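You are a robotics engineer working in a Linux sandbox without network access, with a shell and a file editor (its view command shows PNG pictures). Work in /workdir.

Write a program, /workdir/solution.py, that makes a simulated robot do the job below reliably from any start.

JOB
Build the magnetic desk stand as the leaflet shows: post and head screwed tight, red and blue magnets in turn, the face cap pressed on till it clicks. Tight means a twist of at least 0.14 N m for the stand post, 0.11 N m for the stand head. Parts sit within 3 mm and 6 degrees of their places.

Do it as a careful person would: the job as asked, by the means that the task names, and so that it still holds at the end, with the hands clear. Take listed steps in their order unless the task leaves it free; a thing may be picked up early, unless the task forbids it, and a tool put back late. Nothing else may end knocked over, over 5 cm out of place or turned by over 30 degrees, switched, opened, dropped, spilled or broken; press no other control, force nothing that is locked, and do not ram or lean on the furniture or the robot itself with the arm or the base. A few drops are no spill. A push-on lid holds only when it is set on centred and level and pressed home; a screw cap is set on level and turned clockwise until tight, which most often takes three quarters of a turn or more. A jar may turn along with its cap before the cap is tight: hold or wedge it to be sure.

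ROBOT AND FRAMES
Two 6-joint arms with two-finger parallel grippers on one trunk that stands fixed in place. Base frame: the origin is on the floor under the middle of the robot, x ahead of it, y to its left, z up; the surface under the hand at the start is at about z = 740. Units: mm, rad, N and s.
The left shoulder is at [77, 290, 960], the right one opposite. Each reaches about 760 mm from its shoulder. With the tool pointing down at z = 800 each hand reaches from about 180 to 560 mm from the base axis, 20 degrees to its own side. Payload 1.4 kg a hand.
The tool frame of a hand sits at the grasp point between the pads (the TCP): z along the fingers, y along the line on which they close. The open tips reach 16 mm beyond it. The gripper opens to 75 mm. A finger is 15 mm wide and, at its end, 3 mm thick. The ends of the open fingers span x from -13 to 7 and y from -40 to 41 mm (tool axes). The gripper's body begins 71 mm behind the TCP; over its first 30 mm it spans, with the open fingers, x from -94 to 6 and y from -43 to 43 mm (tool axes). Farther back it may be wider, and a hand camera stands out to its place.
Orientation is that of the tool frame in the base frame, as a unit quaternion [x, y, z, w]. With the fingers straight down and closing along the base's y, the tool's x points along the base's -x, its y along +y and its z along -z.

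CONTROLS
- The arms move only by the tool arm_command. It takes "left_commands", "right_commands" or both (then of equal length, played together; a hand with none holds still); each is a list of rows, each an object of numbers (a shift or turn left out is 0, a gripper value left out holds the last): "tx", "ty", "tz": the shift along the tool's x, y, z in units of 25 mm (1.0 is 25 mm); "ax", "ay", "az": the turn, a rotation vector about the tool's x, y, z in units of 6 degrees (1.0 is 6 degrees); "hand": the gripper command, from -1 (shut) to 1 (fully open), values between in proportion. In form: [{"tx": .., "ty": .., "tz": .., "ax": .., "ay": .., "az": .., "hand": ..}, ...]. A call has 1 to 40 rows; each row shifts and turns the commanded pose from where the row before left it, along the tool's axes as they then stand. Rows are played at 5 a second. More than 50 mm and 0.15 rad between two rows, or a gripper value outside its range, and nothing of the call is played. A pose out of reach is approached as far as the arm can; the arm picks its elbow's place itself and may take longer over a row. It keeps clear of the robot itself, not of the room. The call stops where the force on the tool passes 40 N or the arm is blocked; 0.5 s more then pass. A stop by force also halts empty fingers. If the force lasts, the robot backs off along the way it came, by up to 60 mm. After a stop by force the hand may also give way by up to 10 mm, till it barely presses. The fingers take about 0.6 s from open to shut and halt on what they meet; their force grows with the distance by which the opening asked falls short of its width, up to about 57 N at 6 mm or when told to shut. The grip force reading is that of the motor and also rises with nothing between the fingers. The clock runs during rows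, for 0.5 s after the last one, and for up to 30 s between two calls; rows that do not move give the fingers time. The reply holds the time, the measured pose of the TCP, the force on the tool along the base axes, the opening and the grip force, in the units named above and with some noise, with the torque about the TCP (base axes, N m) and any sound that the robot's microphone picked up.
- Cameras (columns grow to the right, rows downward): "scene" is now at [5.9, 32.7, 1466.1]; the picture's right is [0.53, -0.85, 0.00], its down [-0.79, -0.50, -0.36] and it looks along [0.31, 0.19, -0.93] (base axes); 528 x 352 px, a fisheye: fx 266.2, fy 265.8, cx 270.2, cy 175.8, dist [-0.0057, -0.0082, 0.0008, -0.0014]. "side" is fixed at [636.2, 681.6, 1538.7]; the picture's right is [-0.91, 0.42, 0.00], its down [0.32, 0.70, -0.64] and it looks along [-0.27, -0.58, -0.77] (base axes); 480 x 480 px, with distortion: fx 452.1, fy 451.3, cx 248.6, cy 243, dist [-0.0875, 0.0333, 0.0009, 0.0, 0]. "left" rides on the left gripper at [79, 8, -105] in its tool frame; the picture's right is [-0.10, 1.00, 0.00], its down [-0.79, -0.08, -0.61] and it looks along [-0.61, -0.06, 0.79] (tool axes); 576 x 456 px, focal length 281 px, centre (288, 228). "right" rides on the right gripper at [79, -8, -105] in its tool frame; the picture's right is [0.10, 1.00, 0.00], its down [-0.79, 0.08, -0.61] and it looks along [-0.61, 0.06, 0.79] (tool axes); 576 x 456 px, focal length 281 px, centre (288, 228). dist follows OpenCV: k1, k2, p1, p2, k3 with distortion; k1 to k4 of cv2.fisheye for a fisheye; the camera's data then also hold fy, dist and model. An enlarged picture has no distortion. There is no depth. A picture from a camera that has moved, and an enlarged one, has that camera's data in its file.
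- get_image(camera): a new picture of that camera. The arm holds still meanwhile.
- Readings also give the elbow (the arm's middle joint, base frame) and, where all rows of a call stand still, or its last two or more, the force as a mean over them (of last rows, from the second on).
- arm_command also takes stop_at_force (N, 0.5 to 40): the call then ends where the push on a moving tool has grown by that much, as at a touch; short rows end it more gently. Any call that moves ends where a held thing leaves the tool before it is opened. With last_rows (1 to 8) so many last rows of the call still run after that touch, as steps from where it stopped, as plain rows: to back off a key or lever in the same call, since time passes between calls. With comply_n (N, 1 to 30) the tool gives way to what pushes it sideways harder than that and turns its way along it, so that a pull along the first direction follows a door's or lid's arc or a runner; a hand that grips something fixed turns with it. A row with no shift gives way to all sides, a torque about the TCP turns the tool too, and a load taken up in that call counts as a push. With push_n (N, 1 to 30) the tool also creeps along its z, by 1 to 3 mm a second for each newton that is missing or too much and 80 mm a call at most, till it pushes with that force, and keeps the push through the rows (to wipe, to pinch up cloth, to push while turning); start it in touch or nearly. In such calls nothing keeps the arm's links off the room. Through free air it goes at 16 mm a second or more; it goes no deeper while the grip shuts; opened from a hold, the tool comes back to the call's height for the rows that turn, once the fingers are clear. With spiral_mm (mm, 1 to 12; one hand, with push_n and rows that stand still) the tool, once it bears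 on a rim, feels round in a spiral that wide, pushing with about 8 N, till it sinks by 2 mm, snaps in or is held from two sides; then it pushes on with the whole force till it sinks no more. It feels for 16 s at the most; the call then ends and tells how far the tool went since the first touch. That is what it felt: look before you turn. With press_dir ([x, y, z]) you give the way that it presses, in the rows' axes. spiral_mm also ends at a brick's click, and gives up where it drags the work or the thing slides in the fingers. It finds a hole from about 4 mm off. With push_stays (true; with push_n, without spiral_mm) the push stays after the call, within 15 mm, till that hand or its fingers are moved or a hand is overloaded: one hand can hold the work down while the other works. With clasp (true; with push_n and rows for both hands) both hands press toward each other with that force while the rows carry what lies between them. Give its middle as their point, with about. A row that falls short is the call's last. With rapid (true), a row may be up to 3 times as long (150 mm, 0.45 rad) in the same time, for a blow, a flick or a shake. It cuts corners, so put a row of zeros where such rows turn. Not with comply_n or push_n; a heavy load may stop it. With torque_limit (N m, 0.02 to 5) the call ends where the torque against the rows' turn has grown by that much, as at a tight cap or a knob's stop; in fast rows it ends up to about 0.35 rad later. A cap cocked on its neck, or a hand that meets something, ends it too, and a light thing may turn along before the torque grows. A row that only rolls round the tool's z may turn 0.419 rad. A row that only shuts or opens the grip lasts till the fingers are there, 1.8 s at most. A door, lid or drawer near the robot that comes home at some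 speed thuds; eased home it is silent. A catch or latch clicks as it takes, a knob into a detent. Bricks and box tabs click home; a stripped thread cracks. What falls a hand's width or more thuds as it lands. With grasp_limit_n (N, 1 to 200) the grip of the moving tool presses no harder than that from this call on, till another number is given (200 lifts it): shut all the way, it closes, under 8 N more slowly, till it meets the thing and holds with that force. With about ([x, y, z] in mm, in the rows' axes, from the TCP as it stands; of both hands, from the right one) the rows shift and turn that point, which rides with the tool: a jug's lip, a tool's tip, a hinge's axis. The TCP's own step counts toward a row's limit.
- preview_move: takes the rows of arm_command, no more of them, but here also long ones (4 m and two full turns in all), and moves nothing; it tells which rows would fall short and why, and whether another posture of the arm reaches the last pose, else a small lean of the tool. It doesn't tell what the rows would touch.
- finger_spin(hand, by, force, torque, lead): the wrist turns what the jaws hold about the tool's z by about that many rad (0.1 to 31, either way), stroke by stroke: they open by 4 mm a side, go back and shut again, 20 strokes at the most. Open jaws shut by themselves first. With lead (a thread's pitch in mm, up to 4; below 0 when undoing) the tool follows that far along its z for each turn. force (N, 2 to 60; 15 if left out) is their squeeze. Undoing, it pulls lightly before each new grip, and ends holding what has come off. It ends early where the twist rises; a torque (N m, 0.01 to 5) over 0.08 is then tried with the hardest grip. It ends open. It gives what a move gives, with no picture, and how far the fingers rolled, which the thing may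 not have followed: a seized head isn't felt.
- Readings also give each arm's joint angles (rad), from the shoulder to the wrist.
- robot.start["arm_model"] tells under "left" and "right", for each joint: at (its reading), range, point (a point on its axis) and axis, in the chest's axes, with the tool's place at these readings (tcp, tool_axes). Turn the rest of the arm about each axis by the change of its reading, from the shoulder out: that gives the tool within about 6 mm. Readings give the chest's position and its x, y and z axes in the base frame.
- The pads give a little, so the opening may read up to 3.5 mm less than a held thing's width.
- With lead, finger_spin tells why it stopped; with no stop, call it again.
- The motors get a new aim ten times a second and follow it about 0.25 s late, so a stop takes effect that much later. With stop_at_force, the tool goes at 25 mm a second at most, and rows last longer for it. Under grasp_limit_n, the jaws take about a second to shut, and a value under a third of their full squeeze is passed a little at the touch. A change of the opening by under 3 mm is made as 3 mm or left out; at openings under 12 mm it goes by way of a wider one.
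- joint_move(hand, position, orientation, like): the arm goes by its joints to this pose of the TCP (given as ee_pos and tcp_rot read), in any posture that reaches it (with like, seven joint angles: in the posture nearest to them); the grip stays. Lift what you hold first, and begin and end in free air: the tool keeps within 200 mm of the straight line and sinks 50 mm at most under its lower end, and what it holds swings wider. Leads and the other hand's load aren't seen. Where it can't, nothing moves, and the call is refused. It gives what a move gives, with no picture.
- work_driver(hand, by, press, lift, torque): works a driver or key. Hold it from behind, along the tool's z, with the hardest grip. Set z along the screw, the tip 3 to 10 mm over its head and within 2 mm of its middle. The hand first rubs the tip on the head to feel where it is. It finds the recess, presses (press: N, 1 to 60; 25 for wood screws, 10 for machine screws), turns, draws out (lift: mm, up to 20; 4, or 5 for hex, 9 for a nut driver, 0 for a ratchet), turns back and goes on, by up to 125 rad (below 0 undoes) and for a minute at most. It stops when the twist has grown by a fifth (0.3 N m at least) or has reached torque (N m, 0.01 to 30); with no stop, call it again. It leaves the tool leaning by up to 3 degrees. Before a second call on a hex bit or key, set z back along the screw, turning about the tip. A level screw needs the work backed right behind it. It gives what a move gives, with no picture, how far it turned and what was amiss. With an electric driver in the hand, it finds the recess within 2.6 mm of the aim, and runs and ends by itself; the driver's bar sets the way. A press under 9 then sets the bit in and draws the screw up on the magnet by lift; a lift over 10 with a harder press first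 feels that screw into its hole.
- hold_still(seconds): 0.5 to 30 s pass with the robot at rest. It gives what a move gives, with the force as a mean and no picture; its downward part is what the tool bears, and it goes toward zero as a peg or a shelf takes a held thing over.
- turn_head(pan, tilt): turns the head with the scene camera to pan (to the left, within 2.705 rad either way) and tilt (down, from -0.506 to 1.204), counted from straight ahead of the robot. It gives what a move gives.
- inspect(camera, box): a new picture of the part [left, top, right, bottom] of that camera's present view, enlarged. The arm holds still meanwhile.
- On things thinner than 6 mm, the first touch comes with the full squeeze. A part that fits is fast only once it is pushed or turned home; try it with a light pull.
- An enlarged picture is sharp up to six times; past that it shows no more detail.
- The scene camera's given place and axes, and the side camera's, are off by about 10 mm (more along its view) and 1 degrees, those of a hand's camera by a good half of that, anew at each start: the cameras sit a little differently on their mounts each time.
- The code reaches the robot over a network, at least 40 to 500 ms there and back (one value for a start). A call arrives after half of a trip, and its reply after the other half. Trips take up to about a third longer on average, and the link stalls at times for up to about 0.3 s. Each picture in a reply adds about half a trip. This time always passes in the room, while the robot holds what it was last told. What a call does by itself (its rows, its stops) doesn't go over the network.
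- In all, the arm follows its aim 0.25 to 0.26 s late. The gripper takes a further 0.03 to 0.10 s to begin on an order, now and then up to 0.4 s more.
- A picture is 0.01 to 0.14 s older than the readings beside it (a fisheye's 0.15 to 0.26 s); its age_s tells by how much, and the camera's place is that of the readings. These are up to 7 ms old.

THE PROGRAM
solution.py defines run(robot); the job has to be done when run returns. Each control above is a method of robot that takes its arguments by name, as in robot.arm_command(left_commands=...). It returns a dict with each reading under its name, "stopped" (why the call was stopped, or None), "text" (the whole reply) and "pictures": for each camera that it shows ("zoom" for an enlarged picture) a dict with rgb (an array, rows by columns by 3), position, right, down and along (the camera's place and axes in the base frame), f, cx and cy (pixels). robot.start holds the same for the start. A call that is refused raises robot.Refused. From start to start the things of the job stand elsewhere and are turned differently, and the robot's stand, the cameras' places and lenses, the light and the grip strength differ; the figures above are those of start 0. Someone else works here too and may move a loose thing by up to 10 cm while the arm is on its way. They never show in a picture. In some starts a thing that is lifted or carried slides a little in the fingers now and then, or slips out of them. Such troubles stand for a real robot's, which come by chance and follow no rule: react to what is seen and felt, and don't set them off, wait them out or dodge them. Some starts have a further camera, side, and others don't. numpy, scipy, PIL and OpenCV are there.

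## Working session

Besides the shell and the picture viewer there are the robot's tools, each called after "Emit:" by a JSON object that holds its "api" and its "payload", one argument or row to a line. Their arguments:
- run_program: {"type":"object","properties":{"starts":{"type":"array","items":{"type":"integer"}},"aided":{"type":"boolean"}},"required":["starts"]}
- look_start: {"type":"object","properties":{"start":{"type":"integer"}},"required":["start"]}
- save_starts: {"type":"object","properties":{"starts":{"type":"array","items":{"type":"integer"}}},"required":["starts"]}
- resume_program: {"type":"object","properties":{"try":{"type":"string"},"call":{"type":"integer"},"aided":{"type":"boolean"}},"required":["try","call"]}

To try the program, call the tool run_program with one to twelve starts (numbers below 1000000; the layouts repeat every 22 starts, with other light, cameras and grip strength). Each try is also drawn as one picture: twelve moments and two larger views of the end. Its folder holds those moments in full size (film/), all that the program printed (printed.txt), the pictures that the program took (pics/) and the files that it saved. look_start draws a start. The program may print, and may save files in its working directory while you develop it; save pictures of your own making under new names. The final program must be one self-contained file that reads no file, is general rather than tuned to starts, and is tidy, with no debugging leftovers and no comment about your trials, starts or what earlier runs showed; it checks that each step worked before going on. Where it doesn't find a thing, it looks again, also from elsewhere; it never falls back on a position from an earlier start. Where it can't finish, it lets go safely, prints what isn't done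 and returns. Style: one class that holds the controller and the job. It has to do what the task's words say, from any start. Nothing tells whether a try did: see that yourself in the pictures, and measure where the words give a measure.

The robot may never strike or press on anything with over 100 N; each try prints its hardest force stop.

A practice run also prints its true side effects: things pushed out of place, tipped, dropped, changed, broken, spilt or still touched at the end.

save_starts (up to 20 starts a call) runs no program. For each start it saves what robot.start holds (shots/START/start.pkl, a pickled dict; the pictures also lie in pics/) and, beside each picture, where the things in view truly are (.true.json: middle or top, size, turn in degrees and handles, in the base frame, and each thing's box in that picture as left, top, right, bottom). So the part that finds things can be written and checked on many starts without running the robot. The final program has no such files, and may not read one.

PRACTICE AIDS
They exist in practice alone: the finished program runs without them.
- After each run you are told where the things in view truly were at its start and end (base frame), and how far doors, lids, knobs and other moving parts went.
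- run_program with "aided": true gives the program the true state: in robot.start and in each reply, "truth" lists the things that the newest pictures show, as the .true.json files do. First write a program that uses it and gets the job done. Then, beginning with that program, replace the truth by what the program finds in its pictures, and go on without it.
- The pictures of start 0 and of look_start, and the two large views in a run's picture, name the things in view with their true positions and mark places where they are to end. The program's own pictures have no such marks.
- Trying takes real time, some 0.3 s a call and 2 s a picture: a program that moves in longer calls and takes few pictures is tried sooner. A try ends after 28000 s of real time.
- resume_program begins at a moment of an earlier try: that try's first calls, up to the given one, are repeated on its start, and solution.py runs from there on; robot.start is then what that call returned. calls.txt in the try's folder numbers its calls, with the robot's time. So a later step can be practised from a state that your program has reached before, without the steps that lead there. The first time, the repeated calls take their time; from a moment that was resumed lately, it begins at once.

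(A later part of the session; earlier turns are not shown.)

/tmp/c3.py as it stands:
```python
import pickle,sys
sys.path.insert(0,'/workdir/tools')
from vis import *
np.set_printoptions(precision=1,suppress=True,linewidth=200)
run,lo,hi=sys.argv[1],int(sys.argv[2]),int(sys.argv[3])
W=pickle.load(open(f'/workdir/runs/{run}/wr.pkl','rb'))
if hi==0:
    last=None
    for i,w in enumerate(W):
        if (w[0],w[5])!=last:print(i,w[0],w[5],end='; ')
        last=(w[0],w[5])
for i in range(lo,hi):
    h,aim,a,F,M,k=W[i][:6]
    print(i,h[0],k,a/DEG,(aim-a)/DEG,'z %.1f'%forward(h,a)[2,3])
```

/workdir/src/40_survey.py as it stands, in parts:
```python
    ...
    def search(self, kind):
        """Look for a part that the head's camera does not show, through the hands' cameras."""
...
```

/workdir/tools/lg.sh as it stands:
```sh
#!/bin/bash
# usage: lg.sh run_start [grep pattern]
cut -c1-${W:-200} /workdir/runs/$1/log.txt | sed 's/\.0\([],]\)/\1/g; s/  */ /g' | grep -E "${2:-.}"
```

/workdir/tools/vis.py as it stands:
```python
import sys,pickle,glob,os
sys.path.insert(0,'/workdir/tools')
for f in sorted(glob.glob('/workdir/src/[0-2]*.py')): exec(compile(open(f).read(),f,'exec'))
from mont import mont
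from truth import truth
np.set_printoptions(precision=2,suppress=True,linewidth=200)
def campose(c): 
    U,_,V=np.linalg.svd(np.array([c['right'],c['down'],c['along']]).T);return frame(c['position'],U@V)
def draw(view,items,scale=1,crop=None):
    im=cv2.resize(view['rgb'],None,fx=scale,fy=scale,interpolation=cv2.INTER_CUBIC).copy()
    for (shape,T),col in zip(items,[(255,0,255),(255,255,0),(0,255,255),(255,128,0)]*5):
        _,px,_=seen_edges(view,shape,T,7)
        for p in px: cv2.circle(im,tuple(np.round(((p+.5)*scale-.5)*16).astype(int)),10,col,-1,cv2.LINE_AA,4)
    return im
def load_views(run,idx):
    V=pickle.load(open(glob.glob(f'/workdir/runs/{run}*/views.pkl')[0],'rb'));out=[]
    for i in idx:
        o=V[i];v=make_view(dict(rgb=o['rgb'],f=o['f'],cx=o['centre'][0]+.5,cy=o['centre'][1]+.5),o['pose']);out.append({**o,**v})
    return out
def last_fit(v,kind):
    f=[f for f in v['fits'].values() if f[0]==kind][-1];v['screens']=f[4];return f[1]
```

```bash
cd /workdir && python3 /tmp/c3.py 029_start3 110 206 | cut -d' ' -f1,4- | sed 's/  */ /g'
```

```text
110 [-0.6 39.3 92.6 37.6 -0.8 -0.8] [-0.3 -2.1 -0.4 0.3 -0. -0. ] z 801.5
111 [-0.5 24.8 93.3 52. -0.8 -0.7] [-0.4 -1.6 -0.9 0.8 -0. -0.1] z 892.9
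112 [-34.3 53.7 43.6 70.7 -2.2 4.5] [-0. 0.8 -0.8 0.4 -0.8 0.7] z 900.3
113 [-34.2 59. 45.1 64.6 -2.1 4.4] [ 0.3 1.2 -0.3 -0.5 -0.1 0.1] z 850.4
114 [-34.1 61.2 45.1 63.4 -2.3 4.9] [ 0.4 0.7 -0.2 -1.4 -1. 0.7] z 831.5
115 [-34. 61.2 45.1 62.2 -2.2 4.9] [ 0.3 -0.2 -0.3 1.1 -0.1 0. ] z 831.7
116 [-34. 61.2 45.1 62.3 -2.5 4.9] [ 0.3 -0.3 -0.2 -0. 0.3 0. ] z 831.8
117 [-34. 62.1 45.1 62.1 -2.5 4.9] [ 0.3 1.6 -0.2 0.2 -0. -0. ] z 823.9
118 [-34. 62.1 45.1 61.8 -2.5 4.9] [ 0.3 -0.2 -0.2 0.4 0. 0. ] z 824.4
119 [-34. 62.1 45.1 61.8 -2.5 4.9] [ 0.3 -0.3 -0.2 0. 0. 0. ] z 824.5
120 [-34. 62.1 45.1 61.7 -2.6 4.9] [ 0.2 -0.3 -0.2 0. 0.1 -0. ] z 824.4
121 [-34. 62.1 45.1 61.7 -2.6 4.9] [ 0.2 -0.3 -0.2 0. 0. 0. ] z 824.4
122 [-34. 62.1 45.1 61.7 -2.6 4.9] [ 0.2 -0.3 -0.2 0. 0. 0. ] z 824.4
123 [-34. 62.1 45.1 61.7 -2.6 4.9] [ 0.2 -0.3 -0.2 0. -0. -0. ] z 824.3
124 [-34. 62.1 45.1 61.7 -2.6 4.9] [ 0.2 -0.3 -0.2 0. 0. 0. ] z 824.3
125 [-34. 62.1 45.1 61.7 -2.6 4.9] [ 0.2 -0.3 -0.2 -0. 0. 0. ] z 824.4
126 [-34. 62.1 45.1 61.7 -2.6 4.9] [ 0.2 -0.3 -0.2 0. -0. -0. ] z 824.4
127 [-34. 62.1 45.1 61.7 -2.6 4.9] [ 0.2 -0.3 -0.2 0. 0. 0. ] z 824.4
128 [-34. 62.1 45.1 61.7 -2.6 4.9] [ 0.2 -0.3 -0.2 0. -0. -0. ] z 824.3
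129 [-34. 62.1 45.1 61.7 -2.6 4.9] [ 0.2 -0.3 -0.2 0. 0. 0. ] z 824.3
130 [-34. 62.6 45.3 61.6 -2.5 4.9] [ 0.2 2.4 -0.4 0.1 -0.1 -0. ] z 819.1
131 [-33.9 59.2 45.3 64. -2.6 5. ] [ 0.1 -2.3 -0.2 0.5 0.1 -0. ] z 847.5
132 [-34.1 60.3 45.3 62.4 -2.6 5. ] [-0.1 1.6 -0.3 -0.4 -0. 0. ] z 838.1
133 [-34.1 60.3 45.3 62.4 -2.2 5. ] [-0.1 -0.2 -0.2 0. -0.4 0. ] z 838.5
134 [-34.1 60.3 45.3 62.1 -3. 4.9] [-0.2 -0.3 -0.2 0.3 0.8 0.1] z 838.7
135 [-34.1 60.3 45.4 61.9 -2.9 4.9] [-0.2 -0.3 -0.3 0.2 -0.1 -0. ] z 838.4
136 [-34.1 62.1 45.3 61.8 -2.8 4.9] [-0.1 1.5 -0.2 0.1 -0.1 -0. ] z 822.9
137 [-34.1 62.1 45.3 61.4 -2.8 4.9] [-0.1 -0.2 -0.2 0.3 -0. 0. ] z 823.3
138 [-34.1 62.1 45.7 61.4 -2.7 4.9] [-0.2 -0.3 -0.6 0.1 -0.1 -0. ] z 821.7
139 [-34.2 62.1 46.2 60.8 -2.7 5. ] [-0.1 -0.3 -0.7 0.6 0. -0. ] z 819.4
140 [-34.2 62.1 46.2 60.8 -2.6 5. ] [-0. -0.3 -0.2 -0. -0.1 0. ] z 819.3
141 [-34.1 62.1 46.2 60.8 -2.7 5. ] [-0.1 -0.2 -0.3 0. 0. -0. ] z 819.5
142 [-34.1 62.1 46.2 60.8 -2.7 4.9] [-0.1 -0.3 -0.2 -0. 0. 0. ] z 819.6
143 [-34.2 62.1 46.2 60.8 -2.6 4.9] [-0.1 -0.3 -0.2 -0. -0. 0. ] z 819.7
144 [-34.1 62.1 46.2 60.5 -2.5 5. ] [-0.1 -0.3 -0.2 0.3 -0.1 -0.1] z 819.3
145 [-34.1 62.1 46.2 60.5 -2.5 5. ] [-0.1 -0.3 -0.2 -0. 0. -0. ] z 819.4
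146 [-34.1 62.1 46.2 60.5 -2.5 5. ] [-0.1 -0.3 -0.2 0. -0. 0. ] z 819.4
147 [-34.1 62.1 46.2 60.5 -2.5 4.9] [-0.2 -0.2 -0.2 -0. -0. 0. ] z 819.6
148 [-34. 62.1 46.2 60.5 -2.5 4.9] [-0.2 -0.3 -0.2 -0. 0. -0. ] z 819.6
149 [-34.1 62.2 46.1 60.6 -2.4 4.9] [-0.1 2.3 -0.2 -0.1 -0.1 0. ] z 819.0
150 [-34.1 58.7 46.2 62.9 -2.6 5. ] [-0.2 -2.2 -0.3 0.6 0.2 -0.1] z 848.1
151 [-34.1 59.6 46.2 61.9 -2.2 4.8] [-0.1 1.9 -0.3 -0.6 0.6 -0.8] z 840.6
152 [-34. 59.5 46.4 61.2 -2.7 5. ] [-0.2 -0.2 -0.4 0.7 0.5 -0.1] z 840.2
153 [-34. 59.5 46.5 61.5 -2.8 4.9] [-0.2 -0.3 -0.3 -0.3 0.1 0.1] z 839.8
154 [-34. 59.5 46.6 60.9 -2.9 4.9] [-0.2 -0.3 -0.3 0.6 0.1 -0. ] z 839.4
155 [-34.1 59.5 46.6 61.3 -2.5 4.9] [-0.1 -0.2 -0.3 -0.4 -0.4 -0. ] z 839.3
156 [-34.1 59.6 46.6 60.9 -3. 4.9] [-0.1 -0.3 -0.1 0.4 0.5 0. ] z 839.2
157 [-34.1 59.5 46.6 60.8 -3.2 4.9] [-0.2 -0.2 -0.3 0.1 0.1 -0. ] z 839.2
158 [-34.1 59.5 46.6 60.8 -2.9 4.9] [-0.2 -0.2 -0.2 -0. -0.3 -0. ] z 839.4
159 [-34. 59.5 46.6 60.8 -3.3 4.9] [-0.2 -0.3 -0.2 0. 0.4 0. ] z 839.4
160 [-34.1 59.5 46.6 60.8 -3.1 4.9] [-0.1 -0.3 -0.2 0. -0.2 -0. ] z 839.3
161 [-34.1 59.6 46.6 60.8 -3.1 4.9] [-0.1 -0.3 -0.2 0. -0. 0. ] z 839.3
162 [-34.1 59.5 46.6 60.8 -2.9 5. ] [-0.2 -0.3 -0.2 -0. -0.2 -0. ] z 839.3
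163 [-34. 59.5 46.6 60.8 -3. 4.9] [-0.3 -0.3 -0.2 0. 0.1 0. ] z 839.3
164 [-34.1 59.5 46.6 60.8 -3.3 4.9] [-0.2 -0.2 -0.2 -0. 0.3 -0. ] z 839.5
165 [-34. 59.5 46.6 60.8 -3.1 5. ] [-0.2 -0.3 -0.2 0. -0.2 -0.1] z 839.4
166 [-34.1 60.3 47.4 60.7 -3. 4.9] [-0.1 2.7 -1. 0.1 -0.1 0.1] z 829.3
167 [-34.1 57.8 47.4 62.1 -3.1 5. ] [-0.2 -1.9 -0.2 0.7 0. -0.1] z 850.6
168 [-34.2 59.2 48. 61.1 -2.4 5. ] [-0.3 1.6 -0.8 -0.8 0.7 -0. ] z 835.5
169 [-34.1 59.2 49.3 60. -2.5 5.1] [-0.3 -0.2 -1.5 1. 0.2 -0.1] z 830.1
170 [-34.1 59.2 49.4 59. -2.7 5.1] [-0.3 -0.3 -0.3 1. 0.2 0. ] z 829.4
171 [-34.1 59.2 49.4 59. -2.8 5.1] [-0.3 -0.3 -0.2 -0. 0.1 0. ] z 829.4
172 [-34.1 59.2 49.4 58.8 -2.7 5. ] [-0.3 -0.2 -0.2 0.2 -0.1 0.1] z 829.6
173 [-34.1 59.2 49.4 58.8 -2.7 5. ] [-0.3 -0.3 -0.2 0. -0.1 -0. ] z 829.5
174 [-34.1 59.2 49.4 59. -2.7 5. ] [-0.3 -0.3 -0.2 -0.2 0. 0. ] z 829.4
175 [-34.1 59.2 49.4 58.6 -2.7 5.1] [-0.3 -0.3 -0.2 0.4 -0. -0.1] z 829.5
176 [-34.1 59.2 49.4 59.1 -2.7 5. ] [-0.3 -0.3 -0.2 -0.4 0. 0.1] z 829.3
177 [-34.1 59.2 49.4 59.1 -2.7 5. ] [-0.3 -0.3 -0.2 0. 0. 0. ] z 829.2
178 [-34.1 59.2 49.4 59.1 -2.7 5. ] [-0.3 -0.3 -0.2 0. 0. 0. ] z 829.2
179 [-34.2 59.2 49.5 58.8 -2.6 5.1] [-0.3 -0.2 -0.3 0.3 -0.1 -0.1] z 829.4
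180 [-34.2 59.8 49.5 58.4 -2.6 5. ] [-0.3 1.8 -0.2 0.4 -0. 0.1] z 824.6
181 [-34.2 59.7 49.5 58.1 -2.6 5. ] [-0.3 -0.2 -0.2 0.4 -0. -0. ] z 825.0
182 [-34.1 59.7 49.5 58.1 -2.8 5. ] [-0.3 -0.3 -0.2 -0. 0.2 -0. ] z 825.0
183 [-34.2 60.5 49.7 57.8 -2.7 5. ] [-0.2 2.4 -0.4 0.3 -0.1 0. ] z 817.8
184 [-34.1 56.8 49.9 60.1 -2.9 5.1] [-0.4 -2. -0.4 0.6 0.2 -0.1] z 847.7
185 [-34.1 57.7 49.9 59. -2.6 5. ] [-0.3 1.9 -0.2 -0.7 1. -0.9] z 840.1
186 [-34.1 57.7 49.8 58.4 -2.7 5. ] [-0.4 -0.3 -0.1 0.6 0.1 -0. ] z 840.5
187 [-34.1 57.7 49.8 58.5 -2.8 5. ] [-0.4 -0.3 -0.2 -0.2 0.1 -0. ] z 840.6
188 [-34.1 57.7 49.9 57.7 -2.8 5. ] [-0.4 -0.2 -0.3 0.8 0. -0. ] z 840.8
189 [-34.1 57.7 49.9 57.7 -3. 5. ] [-0.4 -0.3 -0.2 0. 0.2 0. ] z 840.8
190 [-34.1 57.7 49.8 58.1 -3. 5. ] [-0.4 -0.3 -0.1 -0.4 0. 0. ] z 840.8
191 [-34.1 57.7 49.8 58.1 -3. 5. ] [-0.4 -0.3 -0.2 0. 0. 0. ] z 840.8
192 [-34.1 57.7 49.9 58. -3. 5. ] [-0.4 -0.2 -0.3 0.1 0. 0. ] z 840.8
193 [-34.1 57.7 49.8 58. -3. 5. ] [-0.4 -0.3 -0.1 0.1 -0. -0. ] z 840.9
194 [-34.1 57.7 49.8 57.9 -3. 5. ] [-0.4 -0.3 -0.2 0.1 -0. -0. ] z 840.9
195 [-34.2 59.2 49.8 58. -2.8 5.1] [-0.3 2.3 -0.2 -0.1 -0.2 -0.1] z 828.3
196 [-34.1 56.8 49.9 59.6 -2.9 5.1] [-0.4 -2. -0.4 0.5 0.1 0. ] z 847.8
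197 [-34.2 57.7 50.5 58.9 -2.5 5.3] [-0.3 1.9 -0.8 -0.8 0.8 0.7] z 837.2
198 [-34.1 57.6 50.7 58.1 -2.7 5.2] [-0.4 -0.1 -0.4 0.8 0.2 0.1] z 837.8
199 [-34.2 57.7 50.4 58. -2.7 5.2] [-0.3 -0.4 0. 0.1 -0. 0. ] z 837.7
200 [-34.2 57.7 50.5 58.4 -2.7 5.2] [-0.3 -0.2 -0.3 -0.5 0. 0. ] z 837.7
201 [-34.2 57.7 50.5 58. -2.5 5.2] [-0.3 -0.2 -0.3 0.5 -0.2 -0. ] z 837.9
202 [-34.2 57.7 50.4 58.3 -2.5 5.2] [-0.3 -0.3 -0.1 -0.3 0. -0. ] z 837.8
203 [-34.2 58.7 50.6 58.3 -2.4 5.2] [-0.3 2.4 -0.4 -0. -0.1 -0. ] z 828.5
204 [-34.3 56.6 50.7 60.1 -2.5 5.3] [-0.2 -2.3 -0.4 0.3 0.1 -0.1] z 845.2
205 [-34. 51.8 50.9 63.2 -2.6 5.3] [-0. -2.3 -0.4 -0.1 0.1 0. ] z 883.6
```

```bash
cd /workdir && W=230 tools/lg.sh 029_start7 'TROUBLE|STOCK|PICK|SITS|SETDOWN|see ' | tail -32; W=200 tools/lg.sh 029_start0 'TROUBLE|STOCK|PICK|SITS|SETDOWN|see |trim' | tail -42
```

```text
STOCK v155 cap(551,-260)t15 blue(515,548) blue(525,558) blue(805,-366) # 1200
TROUBLE no red is found v155 cap 0.19 red 0.58
STOCK v157 cap(551,-253) blue(358,-208) blue(324,-223) blue(291,31) # 1211
STOCK v158 cap(551,-253) blue(358,-208) blue(324,-223) blue(291,31) # 1214
STOCK v159 cap(551,-253) blue(358,-208) blue(324,-223) blue(291,31) # 1219
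STOCK v160 cap(553,-255) blue(358,-208) blue(324,-223) blue(291,31) # 1221
STOCK v161 cap(551,-255) blue(358,-208) blue(324,-223) blue(291,31) # 1226
STOCK v162 cap(551,-255) blue(358,-208) blue(324,-223) blue(291,31) # 1229
STOCK v163 cap(551,-255) blue(290,32) blue(358,-208) blue(324,-223) # 1231
STOCK v164 cap(551,-255) blue(290,30) blue(358,-208) blue(324,-223) # 1236
STOCK v165 cap(496,-32) blue(360,-210) blue(326,-225) blue(290,30) # 1238
STOCK v166 cap(496,-32) blue(328,-222) blue(361,-207) blue(290,30) # 1243
STOCK v167 cap(496,-32) blue(328,-222) blue(361,-207) blue(290,30) # 1246
STOCK v168 cap(496,-32) blue(518,661)t89 blue(534,719)t89 blue(535,502) # 1251
STOCK v169 cap(554,-256) blue(808,-353) blue(809,-384) blue(807,-369) # 1254
STOCK v170 cap(554,-256) blue(515,547) blue(526,559) blue(808,-353) # 1259
TROUBLE no red is found v170 cap 0.23 red 0.50
STOCK v172 cap(551,-253) blue(358,-208) blue(324,-223) blue(291,31) # 1270
STOCK v173 cap(551,-253) blue(358,-208) blue(324,-223) blue(291,31) # 1273
STOCK v174 cap(551,-253) blue(358,-208) blue(324,-223) blue(291,31) # 1278
STOCK v175 cap(553,-258) blue(358,-208) blue(324,-223) blue(291,31) # 1281
STOCK v176 cap(552,-255) blue(358,-208) blue(324,-223) blue(291,31) # 1286
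STOCK v177 cap(552,-255) blue(358,-208) blue(324,-223) blue(291,31) # 1289
STOCK v178 cap(552,-255) blue(290,32) blue(358,-208) blue(324,-223) # 1291
STOCK v179 cap(552,-255) blue(292,29) blue(358,-208) blue(324,-223) # 1296
STOCK v180 cap(552,-255) blue(326,-225) blue(360,-210) blue(292,29) # 1299
STOCK v181 cap(552,-255) blue(361,-207) blue(327,-223) blue(292,29) # 1304
STOCK v182 cap(552,-255) blue(361,-207) blue(327,-223) blue(292,29) # 1307
STOCK v183 cap(513,482)t19 blue(511,669)t90 blue(540,735)t90 blue(361,-207) # 1312
STOCK v184 cap(553,-256) blue(806,-351) blue(804,-366) blue(511,669)t90 # 1315
STOCK v185 cap(553,-256) blue(514,549) blue(523,559) blue(806,-351) # 1320
TROUBLE no red is found v185 cap 0.27 red 0.62
PICK red left cost 11.22 pitch 10 lean 0 at [426. -55. 752.] calls 13 open 10.50 grasp [ 4.12 -0. 21.44] # 930
SITS True red v98 stand 0.85 head 0.86 red 0.75 [-0.43 -0.07 0.18 0.4 -0.32 0. ] foot [447.79 107.2 ] 0.50 [([429, 95, 780], 153, 0)]
TROUBLE the red is not where it was v99 red 0.11
STOCK v101 cap(586,-230) red(624,77) red(467,-214) blue(452,-93) blue(313,-90) blue(354,-201) # 964
 see v102 red 0.85 red 0.45 [ 468. -215.37 751.96] tilt 0.12
 see v103 red 0.84 [ 467.97 -215.22 751.99] tilt 0.07
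PICK red right cost 14.97 pitch 25 lean 0 at [ 468. -215. 752.] calls 13 open 10.50 grasp [ 5.76 -0. 21.47] # 980
SITS True red v107 stand 0.87 head 0.89 red 0.76 [ 0.05 0.38 0.36 -0.28 -0.26 0. ] foot [448.78 109.87] 0.65 [([429, 95, 780], 153, 0)]
 see v108 red 0.76 [621.95 75.13 739.81] tilt 0.14
 trim 12 False [ 9.24 -5.68 28.57]
 see v109 red 0.46 [623.18 75.11 740.07] tilt 0.08
 trim 12 False [ 25.85 -16.05 62.88]
TROUBLE the fingers did not close on the red v109 red 0.46
STOCK v111 cap(586,-230) red(625,77) blue(452,-93) blue(312,-90) blue(354,-201) # 1041
 see v112 red 0.78 [623.55 78.6 739.64] tilt 0.18
 trim 12 False [15.6 -8.27 60.89]
 see v113 red 0.58 [626.36 76.4 739.88] tilt 0.14
 trim 12 False [1.86 0.95 7.2 ]
TROUBLE the fingers did not close on the red v113 red 0.58
STOCK v115 cap(586,-230) red(625,77) blue(452,-93) blue(354,-201) blue(313,-90) # 1085
 see v116 red 0.77 [623.47 78.39 739.76] tilt 0.16
 trim 12 False [ 4.9 -4.12 20.79]
 see v117 red 0.57 [625.7 76.79 739.82] tilt 0.13
PICK red left cost 17.61 pitch 30 lean 0 at [625. 77. 740.] calls 26 open 10.50 grasp [ 7.44 -0. 22.84] # 1115
SITS True red v123 stand 0.71 head 0.85 red 0.72 [ 0.02 -0.33 0.21 0.12 0.07 -0. ] foot [447.73 108.27] 0.76 [([429, 95, 780], 152, 0)]
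 see v124 red 0.78 red 0.36 [313.77 -91.56 752.04] tilt 0.07
 see v125 red 0.74 red 0.75 [312.12 -92.31 751.92] tilt 0.14
PICK blue left cost 29.70 pitch 15 lean 0 at [313. -91. 752.] calls 12 open 10.90 grasp [ 4.88 -0. 22.68] # 1166
SITS True blue v129 stand 0.69 head 0.85 red 0.73 [ 0.09 0.13 0.28 -0.29 0.2 0. ] foot [447.81 107.63] 0.42 [([429, 94, 780], 152, 0)]
 see v130 red 0.78 [453.1 -94.69 752.06] tilt 0.05
 see v131 red 0.75 [451.66 -95.93 751.95] tilt 0.12
PICK blue left cost 27.53 pitch 20 lean 0 at [452. -94. 752.] calls 10 open 10.50 grasp [ 4.46 -0. 21.51] # 1196
SITS True blue v135 stand 0.66 head 0.77 red 0.68 [ 0.01 -0.15 0.53 0.09 -0.13 0. ] foot [448.21 108.88] 0.78 [([429, 94, 780], 152, 0)]
 see v136 red 0.86 [ 352.74 -203.58 751.69] tilt 0.06
 see v137 red 0.85 [ 352.35 -202.17 751.83] tilt 0.05
PICK blue right cost 35.00 pitch 30 lean 0 at [ 354. -201. 752.] calls 13 open 10.90 grasp [ 6.55 -0. 22.02] # 1236
SITS True blue v147 stand 0.60 head 0.82 red 0.75 [ 0.16 -0.08 0.49 0.1 0.21 0. ] foot [448.38 110.85] 0.83 [([429, 95, 780], 152, 0)]
 see v148 cap 0.78 [ 589.98 -230.7 752.27] tilt 0.16
 see v149 cap 0.72 [ 589.29 -231. 752.21] tilt 0.30
PICK cap right cost 5.90 pitch 25 lean 0 at [ 587. -230. 752.] calls 7 open 57.80 grasp [ 4.9 0. 20.75] # 1299
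SITS False cap v153 stand 0.37 head 0.41 cap 0.16 [-0.17 -0.04 -0.13 0.31 0.45 0. ] foot [454.48 118.86] 0.76 [([429, 95, 780], 152, 0)]
SITS False cap v154 stand 0.40 head 0.39 cap 0.18 [-0.01 -0.1 0.03 1.53 0.54 -0. ] foot [456.44 120.69] 0.76 [([429, 95, 780], 152, 0)]
```

```bash
cd /workdir && for s in 0 3 7 9 10; do echo == $s; python3 - <<E
import re
for l in open('runs/029_start$s/log.txt'):
    if l.startswith(' stroke') and ('*' in l):
        m=re.search(r'\[\(\[.*',l);print(l[:l.index(' F ')][-150:],m.group(0) if m else '')
E
done; grep -h '!call' runs/029_start*/log.txt | cut -c1-150 | sed 's/call [0-9]*//' | sort | uniq -c | sort -rn | head -20; grep ramp runs/029_start9/log.txt | cut -c1-140 | head -30
```

```text
== 0
 stroke 168 False 0.03 0.06 0.05 0.06 0.08 0.07 0.05 0.07 0.07 0.10 0.06 0.09 0.08 0.22 0.13* [([464.0, 56.0, 845.0], -114.0, 0)] [([464.0, 56.0, 780.0], -105.0, 0)] # 466
24 0.18* 0.29 0.20* 0.21 0.16* 0.21 0.15* 0.13 0.33 0.19* 0.18 0.13* 0.24 0.15* 0.18 0.12* 0.23 0.17* 0.23 0.16* 0.22 0.13* 0.20 0.14* 0.20 0.14* 0.11 [([445.0, 87.0, 849.0], 148.0, 6)] [([438.0, 91.0, 785.0], 176.0, 6)] # 618
 stroke 39 True 0.30 0.18* 0.32 0.21* 0.24 0.20* 0.24 0.18* 0.23 0.17* 0.21 0.19* 0.22 0.20* 0.25 0.22* 0.35 0.25* 0.33 0.27* [([433.0, 89.0, 845.0], 138.0, 0)] [([433.0, 89.0, 780.0], 172.0, 0)] # 693
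 stroke 168 False 0.06 0.03 0.05 0.05 0.04 0.06 0.05 0.08 0.08 0.04 0.08 0.04 0.12 0.16 0.08* [([429.0, 92.0, 894.0], 152.0, 1)] [([428.0, 93.0, 781.0], 157.0, 1)] # 887
 stroke 24 True 0.19 0.12* 0.67 0.47* [([429.0, 95.0, 894.0], 131.0, 0)] [([429.0, 95.0, 780.0], 153.0, 0)] # 909
== 3
 stroke 160 False 0.00 0.06 0.09 0.11 0.15 0.11* 0.11 0.09 [([434.0, -20.0, 849.0], -72.0, 3)] [([432.0, -23.0, 782.0], -132.0, 3)] # 550
0.06 0.04 0.05 0.09 0.08 0.13 0.25 0.17* 0.28 0.21* 0.33 0.24* 0.35 0.25* 0.37 0.24* 0.36 0.25* 0.32 0.24* 0.33 0.21* 0.27 0.19* 0.25 0.18* 0.25 0.18* [([424.0, -29.0, 845.0], -159.0, 0)] [([424.0, -30.0, 780.0], -144.0, 0)] # 683
 stroke 42 True 0.35 0.25* 0.33 0.25* 0.35 0.27* 0.30 0.24* 0.33 0.24* 0.28 0.21* 0.24 0.19* 0.33 0.24* 0.35 0.27* 0.38 0.27* 0.43 0.32* [([423.0, -31.0, 845.0], -169.0, 0)] [([423.0, -31.0, 780.0], -148.0, 0)] # 745
 stroke 162 False 0.04 0.04 0.08 0.06 0.08 0.04 0.07 0.05 0.03 0.10 0.07 0.15 0.12* 0.23 0.16* 0.24 0.15* 0.21 0.17* [([414.0, -29.0, 894.0], 116.0, 0)] [([414.0, -29.0, 780.0], -160.0, 0)] # 987
48 True 0.37 0.15* 0.24 0.13* 0.27 0.14* 0.30 0.17* 0.28 0.16* 0.24 0.18* 0.31 0.19* 0.36 0.24* 0.33 0.20* 0.34 0.21* 0.36 0.23* 0.30 0.22* 0.41 0.29* [([413.0, -54.0, 894.0], 68.0, 0)] [([413.0, -54.0, 780.0], 164.0, 0)] # 1048
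== 7
 stroke 168 False 0.06 0.04 0.03 0.02 0.05 0.07 0.07 0.04 0.02 0.05 0.04 0.09 0.11 0.27 0.23* [([485.0, 53.0, 845.0], -106.0, 0)] [([485.0, 53.0, 780.0], -95.0, 0)] # 521
 stroke 12 True 0.37 0.27* [([486.0, 53.0, 845.0], -112.0, 0)] [([486.0, 53.0, 780.0], -95.0, 0)] # 543
 stroke 156 False 0.06 0.06 0.09 0.10 0.04 0.06 0.03 0.10 0.06 0.06 0.20 0.12* 0.22 0.13* 0.28 0.17* [([487.0, 63.0, 894.0], 44.0, 0)] [([487.0, 63.0, 780.0], -102.0, 0)] # 824
 stroke 156 False 0.09 0.14 0.09* 0.20 0.12* 0.23 0.12* 0.16 0.12* 0.19 0.11* 0.17 0.10* 0.16 0.11* 0.12 0.14 0.15 0.06* 0.13 0.06 [([486.0, 32.0, 900.0], -111.0, 14)] [([492.0, 6.0, 790.0], 110.0, 14)] # 879
 stroke 27 True 0.20 0.13* 0.13 0.11* 0.46 0.28* [([519.0, 13.0, 894.0], -161.0, 0)] [([520.0, 13.0, 780.0], 61.0, 0)] # 926
== 9
 stroke 30 True 0.27 0.21* 0.29 0.23* 0.32 0.25* 0.28 0.20* 0.31 0.23* 0.35 0.25* 0.30 0.28* [([430.0, 52.0, 845.0], -136.0, 0)] [([430.0, 52.0, 780.0], -95.0, 0)] # 564
== 10
 stroke 162 False 0.05 0.06 0.03 0.05 0.06 0.05 0.10 0.09 0.07 0.10 0.08 0.11 0.20 0.14* 0.22 0.17* 0.28 0.20* [([377.0, 59.0, 845.0], -115.0, 0)] [([377.0, 59.0, 780.0], -96.0, 0)] # 439
0 0.19* 0.16 0.16* 0.23 0.20* 0.30 0.22* 0.27 0.23* 0.34 0.25* 0.36 0.28* 0.32 0.25* 0.29 0.22* 0.26 0.24* 0.29 0.22* 0.28 0.26* 0.31 0.25* 0.38 0.31* [([374.0, 61.0, 845.0], -139.0, 0)] [([374.0, 61.0, 780.0], -105.0, 0)] # 523
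 stroke 168 False 0.05 0.08 0.05 0.09 0.07 0.13 0.06 0.10 0.10 0.14 0.07* 0.15 0.07* 0.09 0.08 0.09 [([368.0, 108.0, 897.0], -130.0, 4)] [([361.0, 111.0, 783.0], -173.0, 3)] # 661
 stroke 168 False 0.08 0.08 0.05 0.08 0.11 0.10 0.11 0.07 0.10 0.16 0.10* 0.14 0.18 0.12* 0.19 0.11* 0.23 0.13* [([347.0, 162.0, 897.0], 100.0, 5)] [([341.0, 169.0, 784.0], 94.0, 5)] # 763
 stroke 12 True 0.47 0.33* [([335.0, 176.0, 894.0], 98.0, 0)] [([336.0, 176.0, 780.0], 102.0, 0)] # 792
      2   ! arm_command None ['heard: snap']
      1   ! arm_command stopped in row 14 (right hand): the held thing left the tool; the commanded pose is now the measured one ['heard: thud', 'sto
ramp 0 0.22 [-2.5, 0.6, 26.5] -0.97 [([430.0, 52.0, 845.0], -136.0, 0)] [([430.0, 52.0, 780.0], -95.0, 0)]
ramp 1 0.24 [-1.6, 0.5, 27.0] -2.86 [([430.0, 52.0, 845.0], -137.0, 0)] [([430.0, 52.0, 780.0], -95.0, 0)]
ramp 2 0.33 [-1.8, 0.8, 27.1] -4.58 [([430.0, 52.0, 845.0], -138.0, 0)] [([430.0, 52.0, 780.0], -95.0, 0)]
ramp 3 0.34 [-2.0, 0.8, 26.9] -6.34 [([431.0, 52.0, 845.0], -139.0, 0)] [([431.0, 52.0, 780.0], -95.0, 0)]
ramp 4 0.28 [-1.3, 0.5, 26.2] -8.68 [([431.0, 52.0, 845.0], -140.0, 0)] [([431.0, 52.0, 780.0], -96.0, 0)]
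ramp 5 0.29 [-1.7, 0.1, 26.6] -10.45 [([431.0, 52.0, 845.0], -141.0, 0)] [([431.0, 52.0, 780.0], -96.0, 0)]
ramp 6 0.25 [-1.5, 0.0, 27.4] -12.81 [([431.0, 52.0, 845.0], -141.0, 0)] [([431.0, 52.0, 780.0], -96.0, 0)]
ramp 7 0.24 [-2.3, 0.3, 27.0] -14.87 [([431.0, 52.0, 845.0], -142.0, 0)] [([431.0, 52.0, 780.0], -96.0, 0)]
ramp 8 0.22 [-0.8, 0.1, 27.1] -16.82 [([431.0, 52.0, 845.0], -142.0, 0)] [([431.0, 52.0, 780.0], -96.0, 0)]
ramp 9 0.16 [-1.3, 1.6, 26.6] -19.13 [([431.0, 52.0, 845.0], -143.0, 0)] [([431.0, 52.0, 780.0], -97.0, 0)]
ramp 10 0.20 [-0.8, 0.3, 26.0] -21.12 [([431.0, 52.0, 845.0], -143.0, 0)] [([431.0, 52.0, 780.0], -97.0, 0)]
ramp 11 0.21 [-0.4, 0.3, 26.8] -23.09 [([431.0, 52.0, 845.0], -143.0, 0)] [([431.0, 52.0, 780.0], -97.0, 0)]
ramp 12 0.31 [-1.5, 1.1, 26.5] -24.58 [([431.0, 52.0, 845.0], -144.0, 0)] [([431.0, 52.0, 780.0], -97.0, 0)]
ramp 13 0.30 [-1.1, -0.6, 25.8] -26.64 [([431.0, 52.0, 845.0], -145.0, 0)] [([431.0, 52.0, 780.0], -97.0, 0)]
ramp 14 0.31 [-0.1, -0.2, 27.5] -28.31 [([431.0, 52.0, 845.0], -145.0, 0)] [([431.0, 52.0, 780.0], -98.0, 0)]
ramp 15 0.32 [-0.7, 0.3, 24.9] -30.12 [([431.0, 52.0, 845.0], -146.0, 0)] [([431.0, 52.0, 780.0], -98.0, 0)]
ramp 16 0.33 [-0.2, -0.8, 25.9] -32.57 [([431.0, 52.0, 845.0], -147.0, 0)] [([431.0, 52.0, 780.0], -98.0, 0)]
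ramp 17 0.30 [-1.7, 0.7, 26.7] -34.41 [([431.0, 52.0, 845.0], -148.0, 0)] [([431.0, 52.0, 780.0], -98.0, 0)]
ramp 18 0.30 [-0.1, -0.5, 26.9] -36.46 [([431.0, 52.0, 845.0], -148.0, 0)] [([431.0, 52.0, 780.0], -99.0, 0)]
ramp 19 0.24 [-0.6, 0.3, 24.7] -38.59 [([431.0, 52.0, 845.0], -149.0, 0)] [([431.0, 52.0, 780.0], -99.0, 0)]
ramp 20 0.25 [-0.7, -0.8, 25.1] -40.72 [([432.0, 52.0, 845.0], -149.0, 0)] [([432.0, 52.0, 780.0], -99.0, 0)]
ramp 21 0.21 [0.2, 0.8, 25.5] -42.96 [([432.0, 52.0, 845.0], -150.0, 0)] [([432.0, 52.0, 780.0], -99.0, 0)]
ramp 22 0.18 [-0.3, 1.0, 25.2] -45.04 [([432.0, 52.0, 845.0], -150.0, 0)] [([432.0, 52.0, 780.0], -99.0, 0)]
ramp 23 0.22 [-0.9, 1.2, 24.7] -46.82 [([432.0, 52.0, 845.0], -150.0, 0)] [([432.0, 52.0, 780.0], -100.0, 0)]
ramp 24 0.29 [-0.7, -0.3, 24.5] -48.53 [([432.0, 52.0, 845.0], -151.0, 0)] [([432.0, 52.0, 780.0], -100.0, 0)]
```

```bash
cd /workdir && python3 - <<E
import re
for s in (10,7,0):
  print('==',s);on=False
  for l in open('runs/029_start%d/log.txt'%s):
    if l.startswith('PICK head'):on=True
    if l.startswith('PICK red'):on=False
    if on and l.startswith('strokes'):print(l.strip())
    if on and 'trim' in l:print(l.strip())
    if on and l.startswith(' stroke '):
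        print(re.sub(r' +',' ',l[7:12]+l[l.index(' F '):].strip().replace('.0,',',').replace('.0]',']')))
E
```

```text
== 10
strokes 29.00 left [  10.     41.71 -118.29]
strokes 26.00 right [ 15.   127.93 -32.07]
 160 F [-1.9, 0.2, 8.6] e [-3.4 2.6 -1.8] 0.7 left 4.2 [([375, 66, 899], 115, 1)] [([372, 67, 781], -112, 1)] # 577
 160 F [-1.9, 1.9, 7.6] e [-1.6 5. -2.8] 0.8 left 3.7 [([376, 72, 899], -44, 3)] [([371, 73, 782], -121, 2)] # 588
 160 F [-3.1, 1, 8.5] e [-3. 5.2 -1.6] 0.7 left 3.1 [([374, 79, 899], 157, 2)] [([370, 80, 782], -129, 2)] # 599
 160 F [-2.1, 1.3, 10.6] e [-3.4 4.8 -2.2] 0.7 left 2.6 [([373, 85, 898], -3, 2)] [([368, 86, 782], -138, 2)] # 611
 160 F [-2.9, 1.4, 9.8] e [-3.4 3.9 -0.2] 0.8 left 2.0 [([371, 91, 898], -162, 2)] [([367, 92, 782], -145, 2)] # 622
 160 F [-2.4, 0.4, 9.8] e [-3.8 4.7 -1.2] 0.8 left 1.5 [([370, 98, 897], 38, 2)] [([366, 99, 782], -155, 2)] # 633
 168 F [-2.9, 1.6, 15.9] e [-6. 8.5 -3.5] 0.6 left 0.9 [([368, 108, 897], -130, 4)] [([361, 111, 783], -173, 3)] # 661
 168 F [-2.3, 1.2, 16.7] e [-5.7 8.4 -0.7] 0.7 left 0.3 [([363, 119, 897], 96, 4)] [([356, 121, 783], 171, 3)] # 685
 168 F [-2.6, -0.5, 15.2] e [-6. 9.2 -1.9] 1.0 left -0.0 [([358, 131, 897], -54, 4)] [([349, 134, 783], 151, 4)] # 707
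 168 F [-1.8, 0.8, 15.8] e [-4.1 9.6 -2.7] 0.7 left -0.0 [([352, 143, 897], -153, 5)] [([343, 145, 784], 132, 5)] # 729
 168 F [-0.7, 2.8, 15.4] e [-2. 16.2 -1.3] 1.2 left -0.0 [([347, 162, 897], 100, 5)] [([341, 169, 784], 94, 5)] # 763
strokes 28.00 left [  10.     53.96 -106.04]
strokes 9.00 right [ 40.   124.35  -0.65]
 12 TF [0.5, -0.7, 16.6] e [-2.7 3. -2. ] 0.8 left -0.0 [([335, 176, 894], 98, 0)] [([336, 176, 780], 102, 0)] # 792
== 7
strokes 19.00 left [  25.     43.49 -101.51]
strokes 6.00 right [ 45.    94.92 -20.08]
 145 F [-3.7, 0.5, 8.4] e [-0.8 0. -2.1] 0.4 left 4.6 [([486, 53, 898], -84, 0)] [([486, 53, 780], -95, 0)] # 604
 145 F [-5.7, 1.3, 7.7] e [ 1.4 1.3 -6.8] -0.2 left 4.1 [([488, 55, 898], 130, 1)] [([486, 55, 781], -98, 1)] # 620
trim 12 False [ 4.63 -3.63 -2.77]
 145 F [-5.7, 0.7, 7.3] e [-0.2 3.2 -6.4] 0.1 left 3.6 [([486, 56, 897], -15, 0)] [([486, 56, 780], -99, 0)] # 641
trim 12 False [ 3.6  -3.64 -1.42]
 145 F [-3.4, 1.1, 9.5] e [-0.4 3.6 -4.3] 1.3 left 3.1 [([486, 56, 898], -159, 2)] [([489, 55, 781], -105, 2)] # 662
trim 12 False [ 5.76 -5.01 -0.71]
 145 F [-2.6, 0.6, 10.6] e [-1.8 2.1 -3.2] 1.6 left 2.6 [([485, 55, 898], 57, 3)] [([491, 53, 782], -110, 3)] # 683
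trim 12 False [ 4.86 -5.37 -5.22]
 145 F [-3.4, 0.2, 9.1] e [-5. 3. -6.7] 1.3 left 2.1 [([484, 56, 899], -86, 5)] [([492, 54, 783], -114, 4)] # 704
trim 12 False [ 5.22 -3.35 -8.21]
 145 F [-3, 0.2, 9.5] e [ -3.7 2.6 -10.3] 1.3 left 1.6 [([487, 57, 897], 131, 3)] [([492, 55, 782], -112, 3)] # 725
trim 12 False [  2.06  -1.33 -25.67]
 156 F [-4.5, -1.2, 11.5] e [ -5. 8.6 -30.7] 0.1 left 1.0 [([485, 60, 895], -24, 0)] [([485, 60, 780], -97, 0)] # 753
trim 12 False [  9.51  -5.81 -22.35]
 156 F [-2.6, 0, 13.8] e [ -7.2 10.5 -28.2] 1.1 left 0.5 [([481, 65, 894], -163, 1)] [([482, 64, 780], -90, 1)] # 784
trim 12 False [ 8.77 -4.05 -0.2 ]
 156 F [-3, -1.8, 19.1] e [-0.6 3.2 -9.6] 1.5 left -0.0 [([487, 63, 894], 44, 0)] [([487, 63, 780], -102, 0)] # 824
trim 12 False [ 7.75 -5.21 -0.05]
 156 F [-3.5, -3.3, 17.6] e [ -1.1 -22.9 -5.5] -0.4 left -0.0 [([486, 32, 900], -111, 14)] [([492, 6, 790], 110, 14)] # 879
strokes 13.00 left [ 30.    31.07 -93.93]
strokes 6.00 right [ 50.   100.27 -29.73]
trim 12 False [  3.22  -3.73 -12.29]
 27 TF [3.1, -1.4, 12] e [ 9. -0.9 -20.9] 2.8 left -0.0 [([519, 13, 894], -161, 0)] [([520, 13, 780], 61, 0)] # 926
trim 12 False [ 3.16 -4.49  1.34]
== 0
strokes 28.00 left [  10.     53.43 -106.57]
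strokes 11.00 right [ 40.   110.78 -19.22]
trim 12 False [ 0.83 -0.5  -1.7 ]
 160 F [0.3, -0.6, 9.1] e [-5.9 -3.1 -4.2] 0.9 left 4.9 [([432, 89, 898], -2, 0)] [([432, 89, 780], 172, 0)] # 757
 160 F [0.4, 1.4, 8.9] e [-6.9 -3.4 -2.8] 1.0 left 4.3 [([431, 88, 898], -162, 0)] [([431, 88, 780], 172, 0)] # 772
 160 F [-2.4, 0.2, 12.1] e [-5.7 -3.7 -3.2] 0.7 left 3.8 [([432, 88, 897], 39, 0)] [([431, 88, 780], 170, 0)] # 783
 160 F [-1.3, 1.6, 9] e [-6.2 -2.9 -4. ] 0.4 left 3.2 [([431, 89, 897], -121, 0)] [([431, 89, 780], 169, 0)] # 795
 160 F [-2.7, 1.2, 8.1] e [-7.6 -4.6 -3.6] 0.4 left 2.7 [([430, 88, 896], 79, 0)] [([430, 88, 780], 169, 0)] # 811
 160 F [-2.9, 0, 9.9] e [-7.2 -2.9 -3.8] 0.7 left 2.1 [([430, 89, 896], -80, 1)] [([429, 89, 780], 167, 0)] # 822
 160 F [-2.6, 0.6, 8.3] e [-6.2 -1.2 -2.3] 0.6 left 1.6 [([431, 91, 896], 120, 1)] [([428, 91, 781], 164, 1)] # 836
 161 F [-1.1, 2.7, 17.6] e [-9.7 -0.9 -7.5] 0.9 left 1.0 [([428, 91, 894], -41, 0)] [([427, 91, 780], 164, 0)] # 856
 168 F [-2.3, 3.4, 17.8] e [-9. -1.2 -4.5] 0.9 left 0.4 [([429, 92, 894], 152, 1)] [([428, 93, 781], 157, 1)] # 887
 24 TF [0.5, 1.1, 17.4] e [-4.3 1. -5. ] 2.5 left 0.3 [([429, 95, 894], 131, 0)] [([429, 95, 780], 153, 0)] # 909
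```

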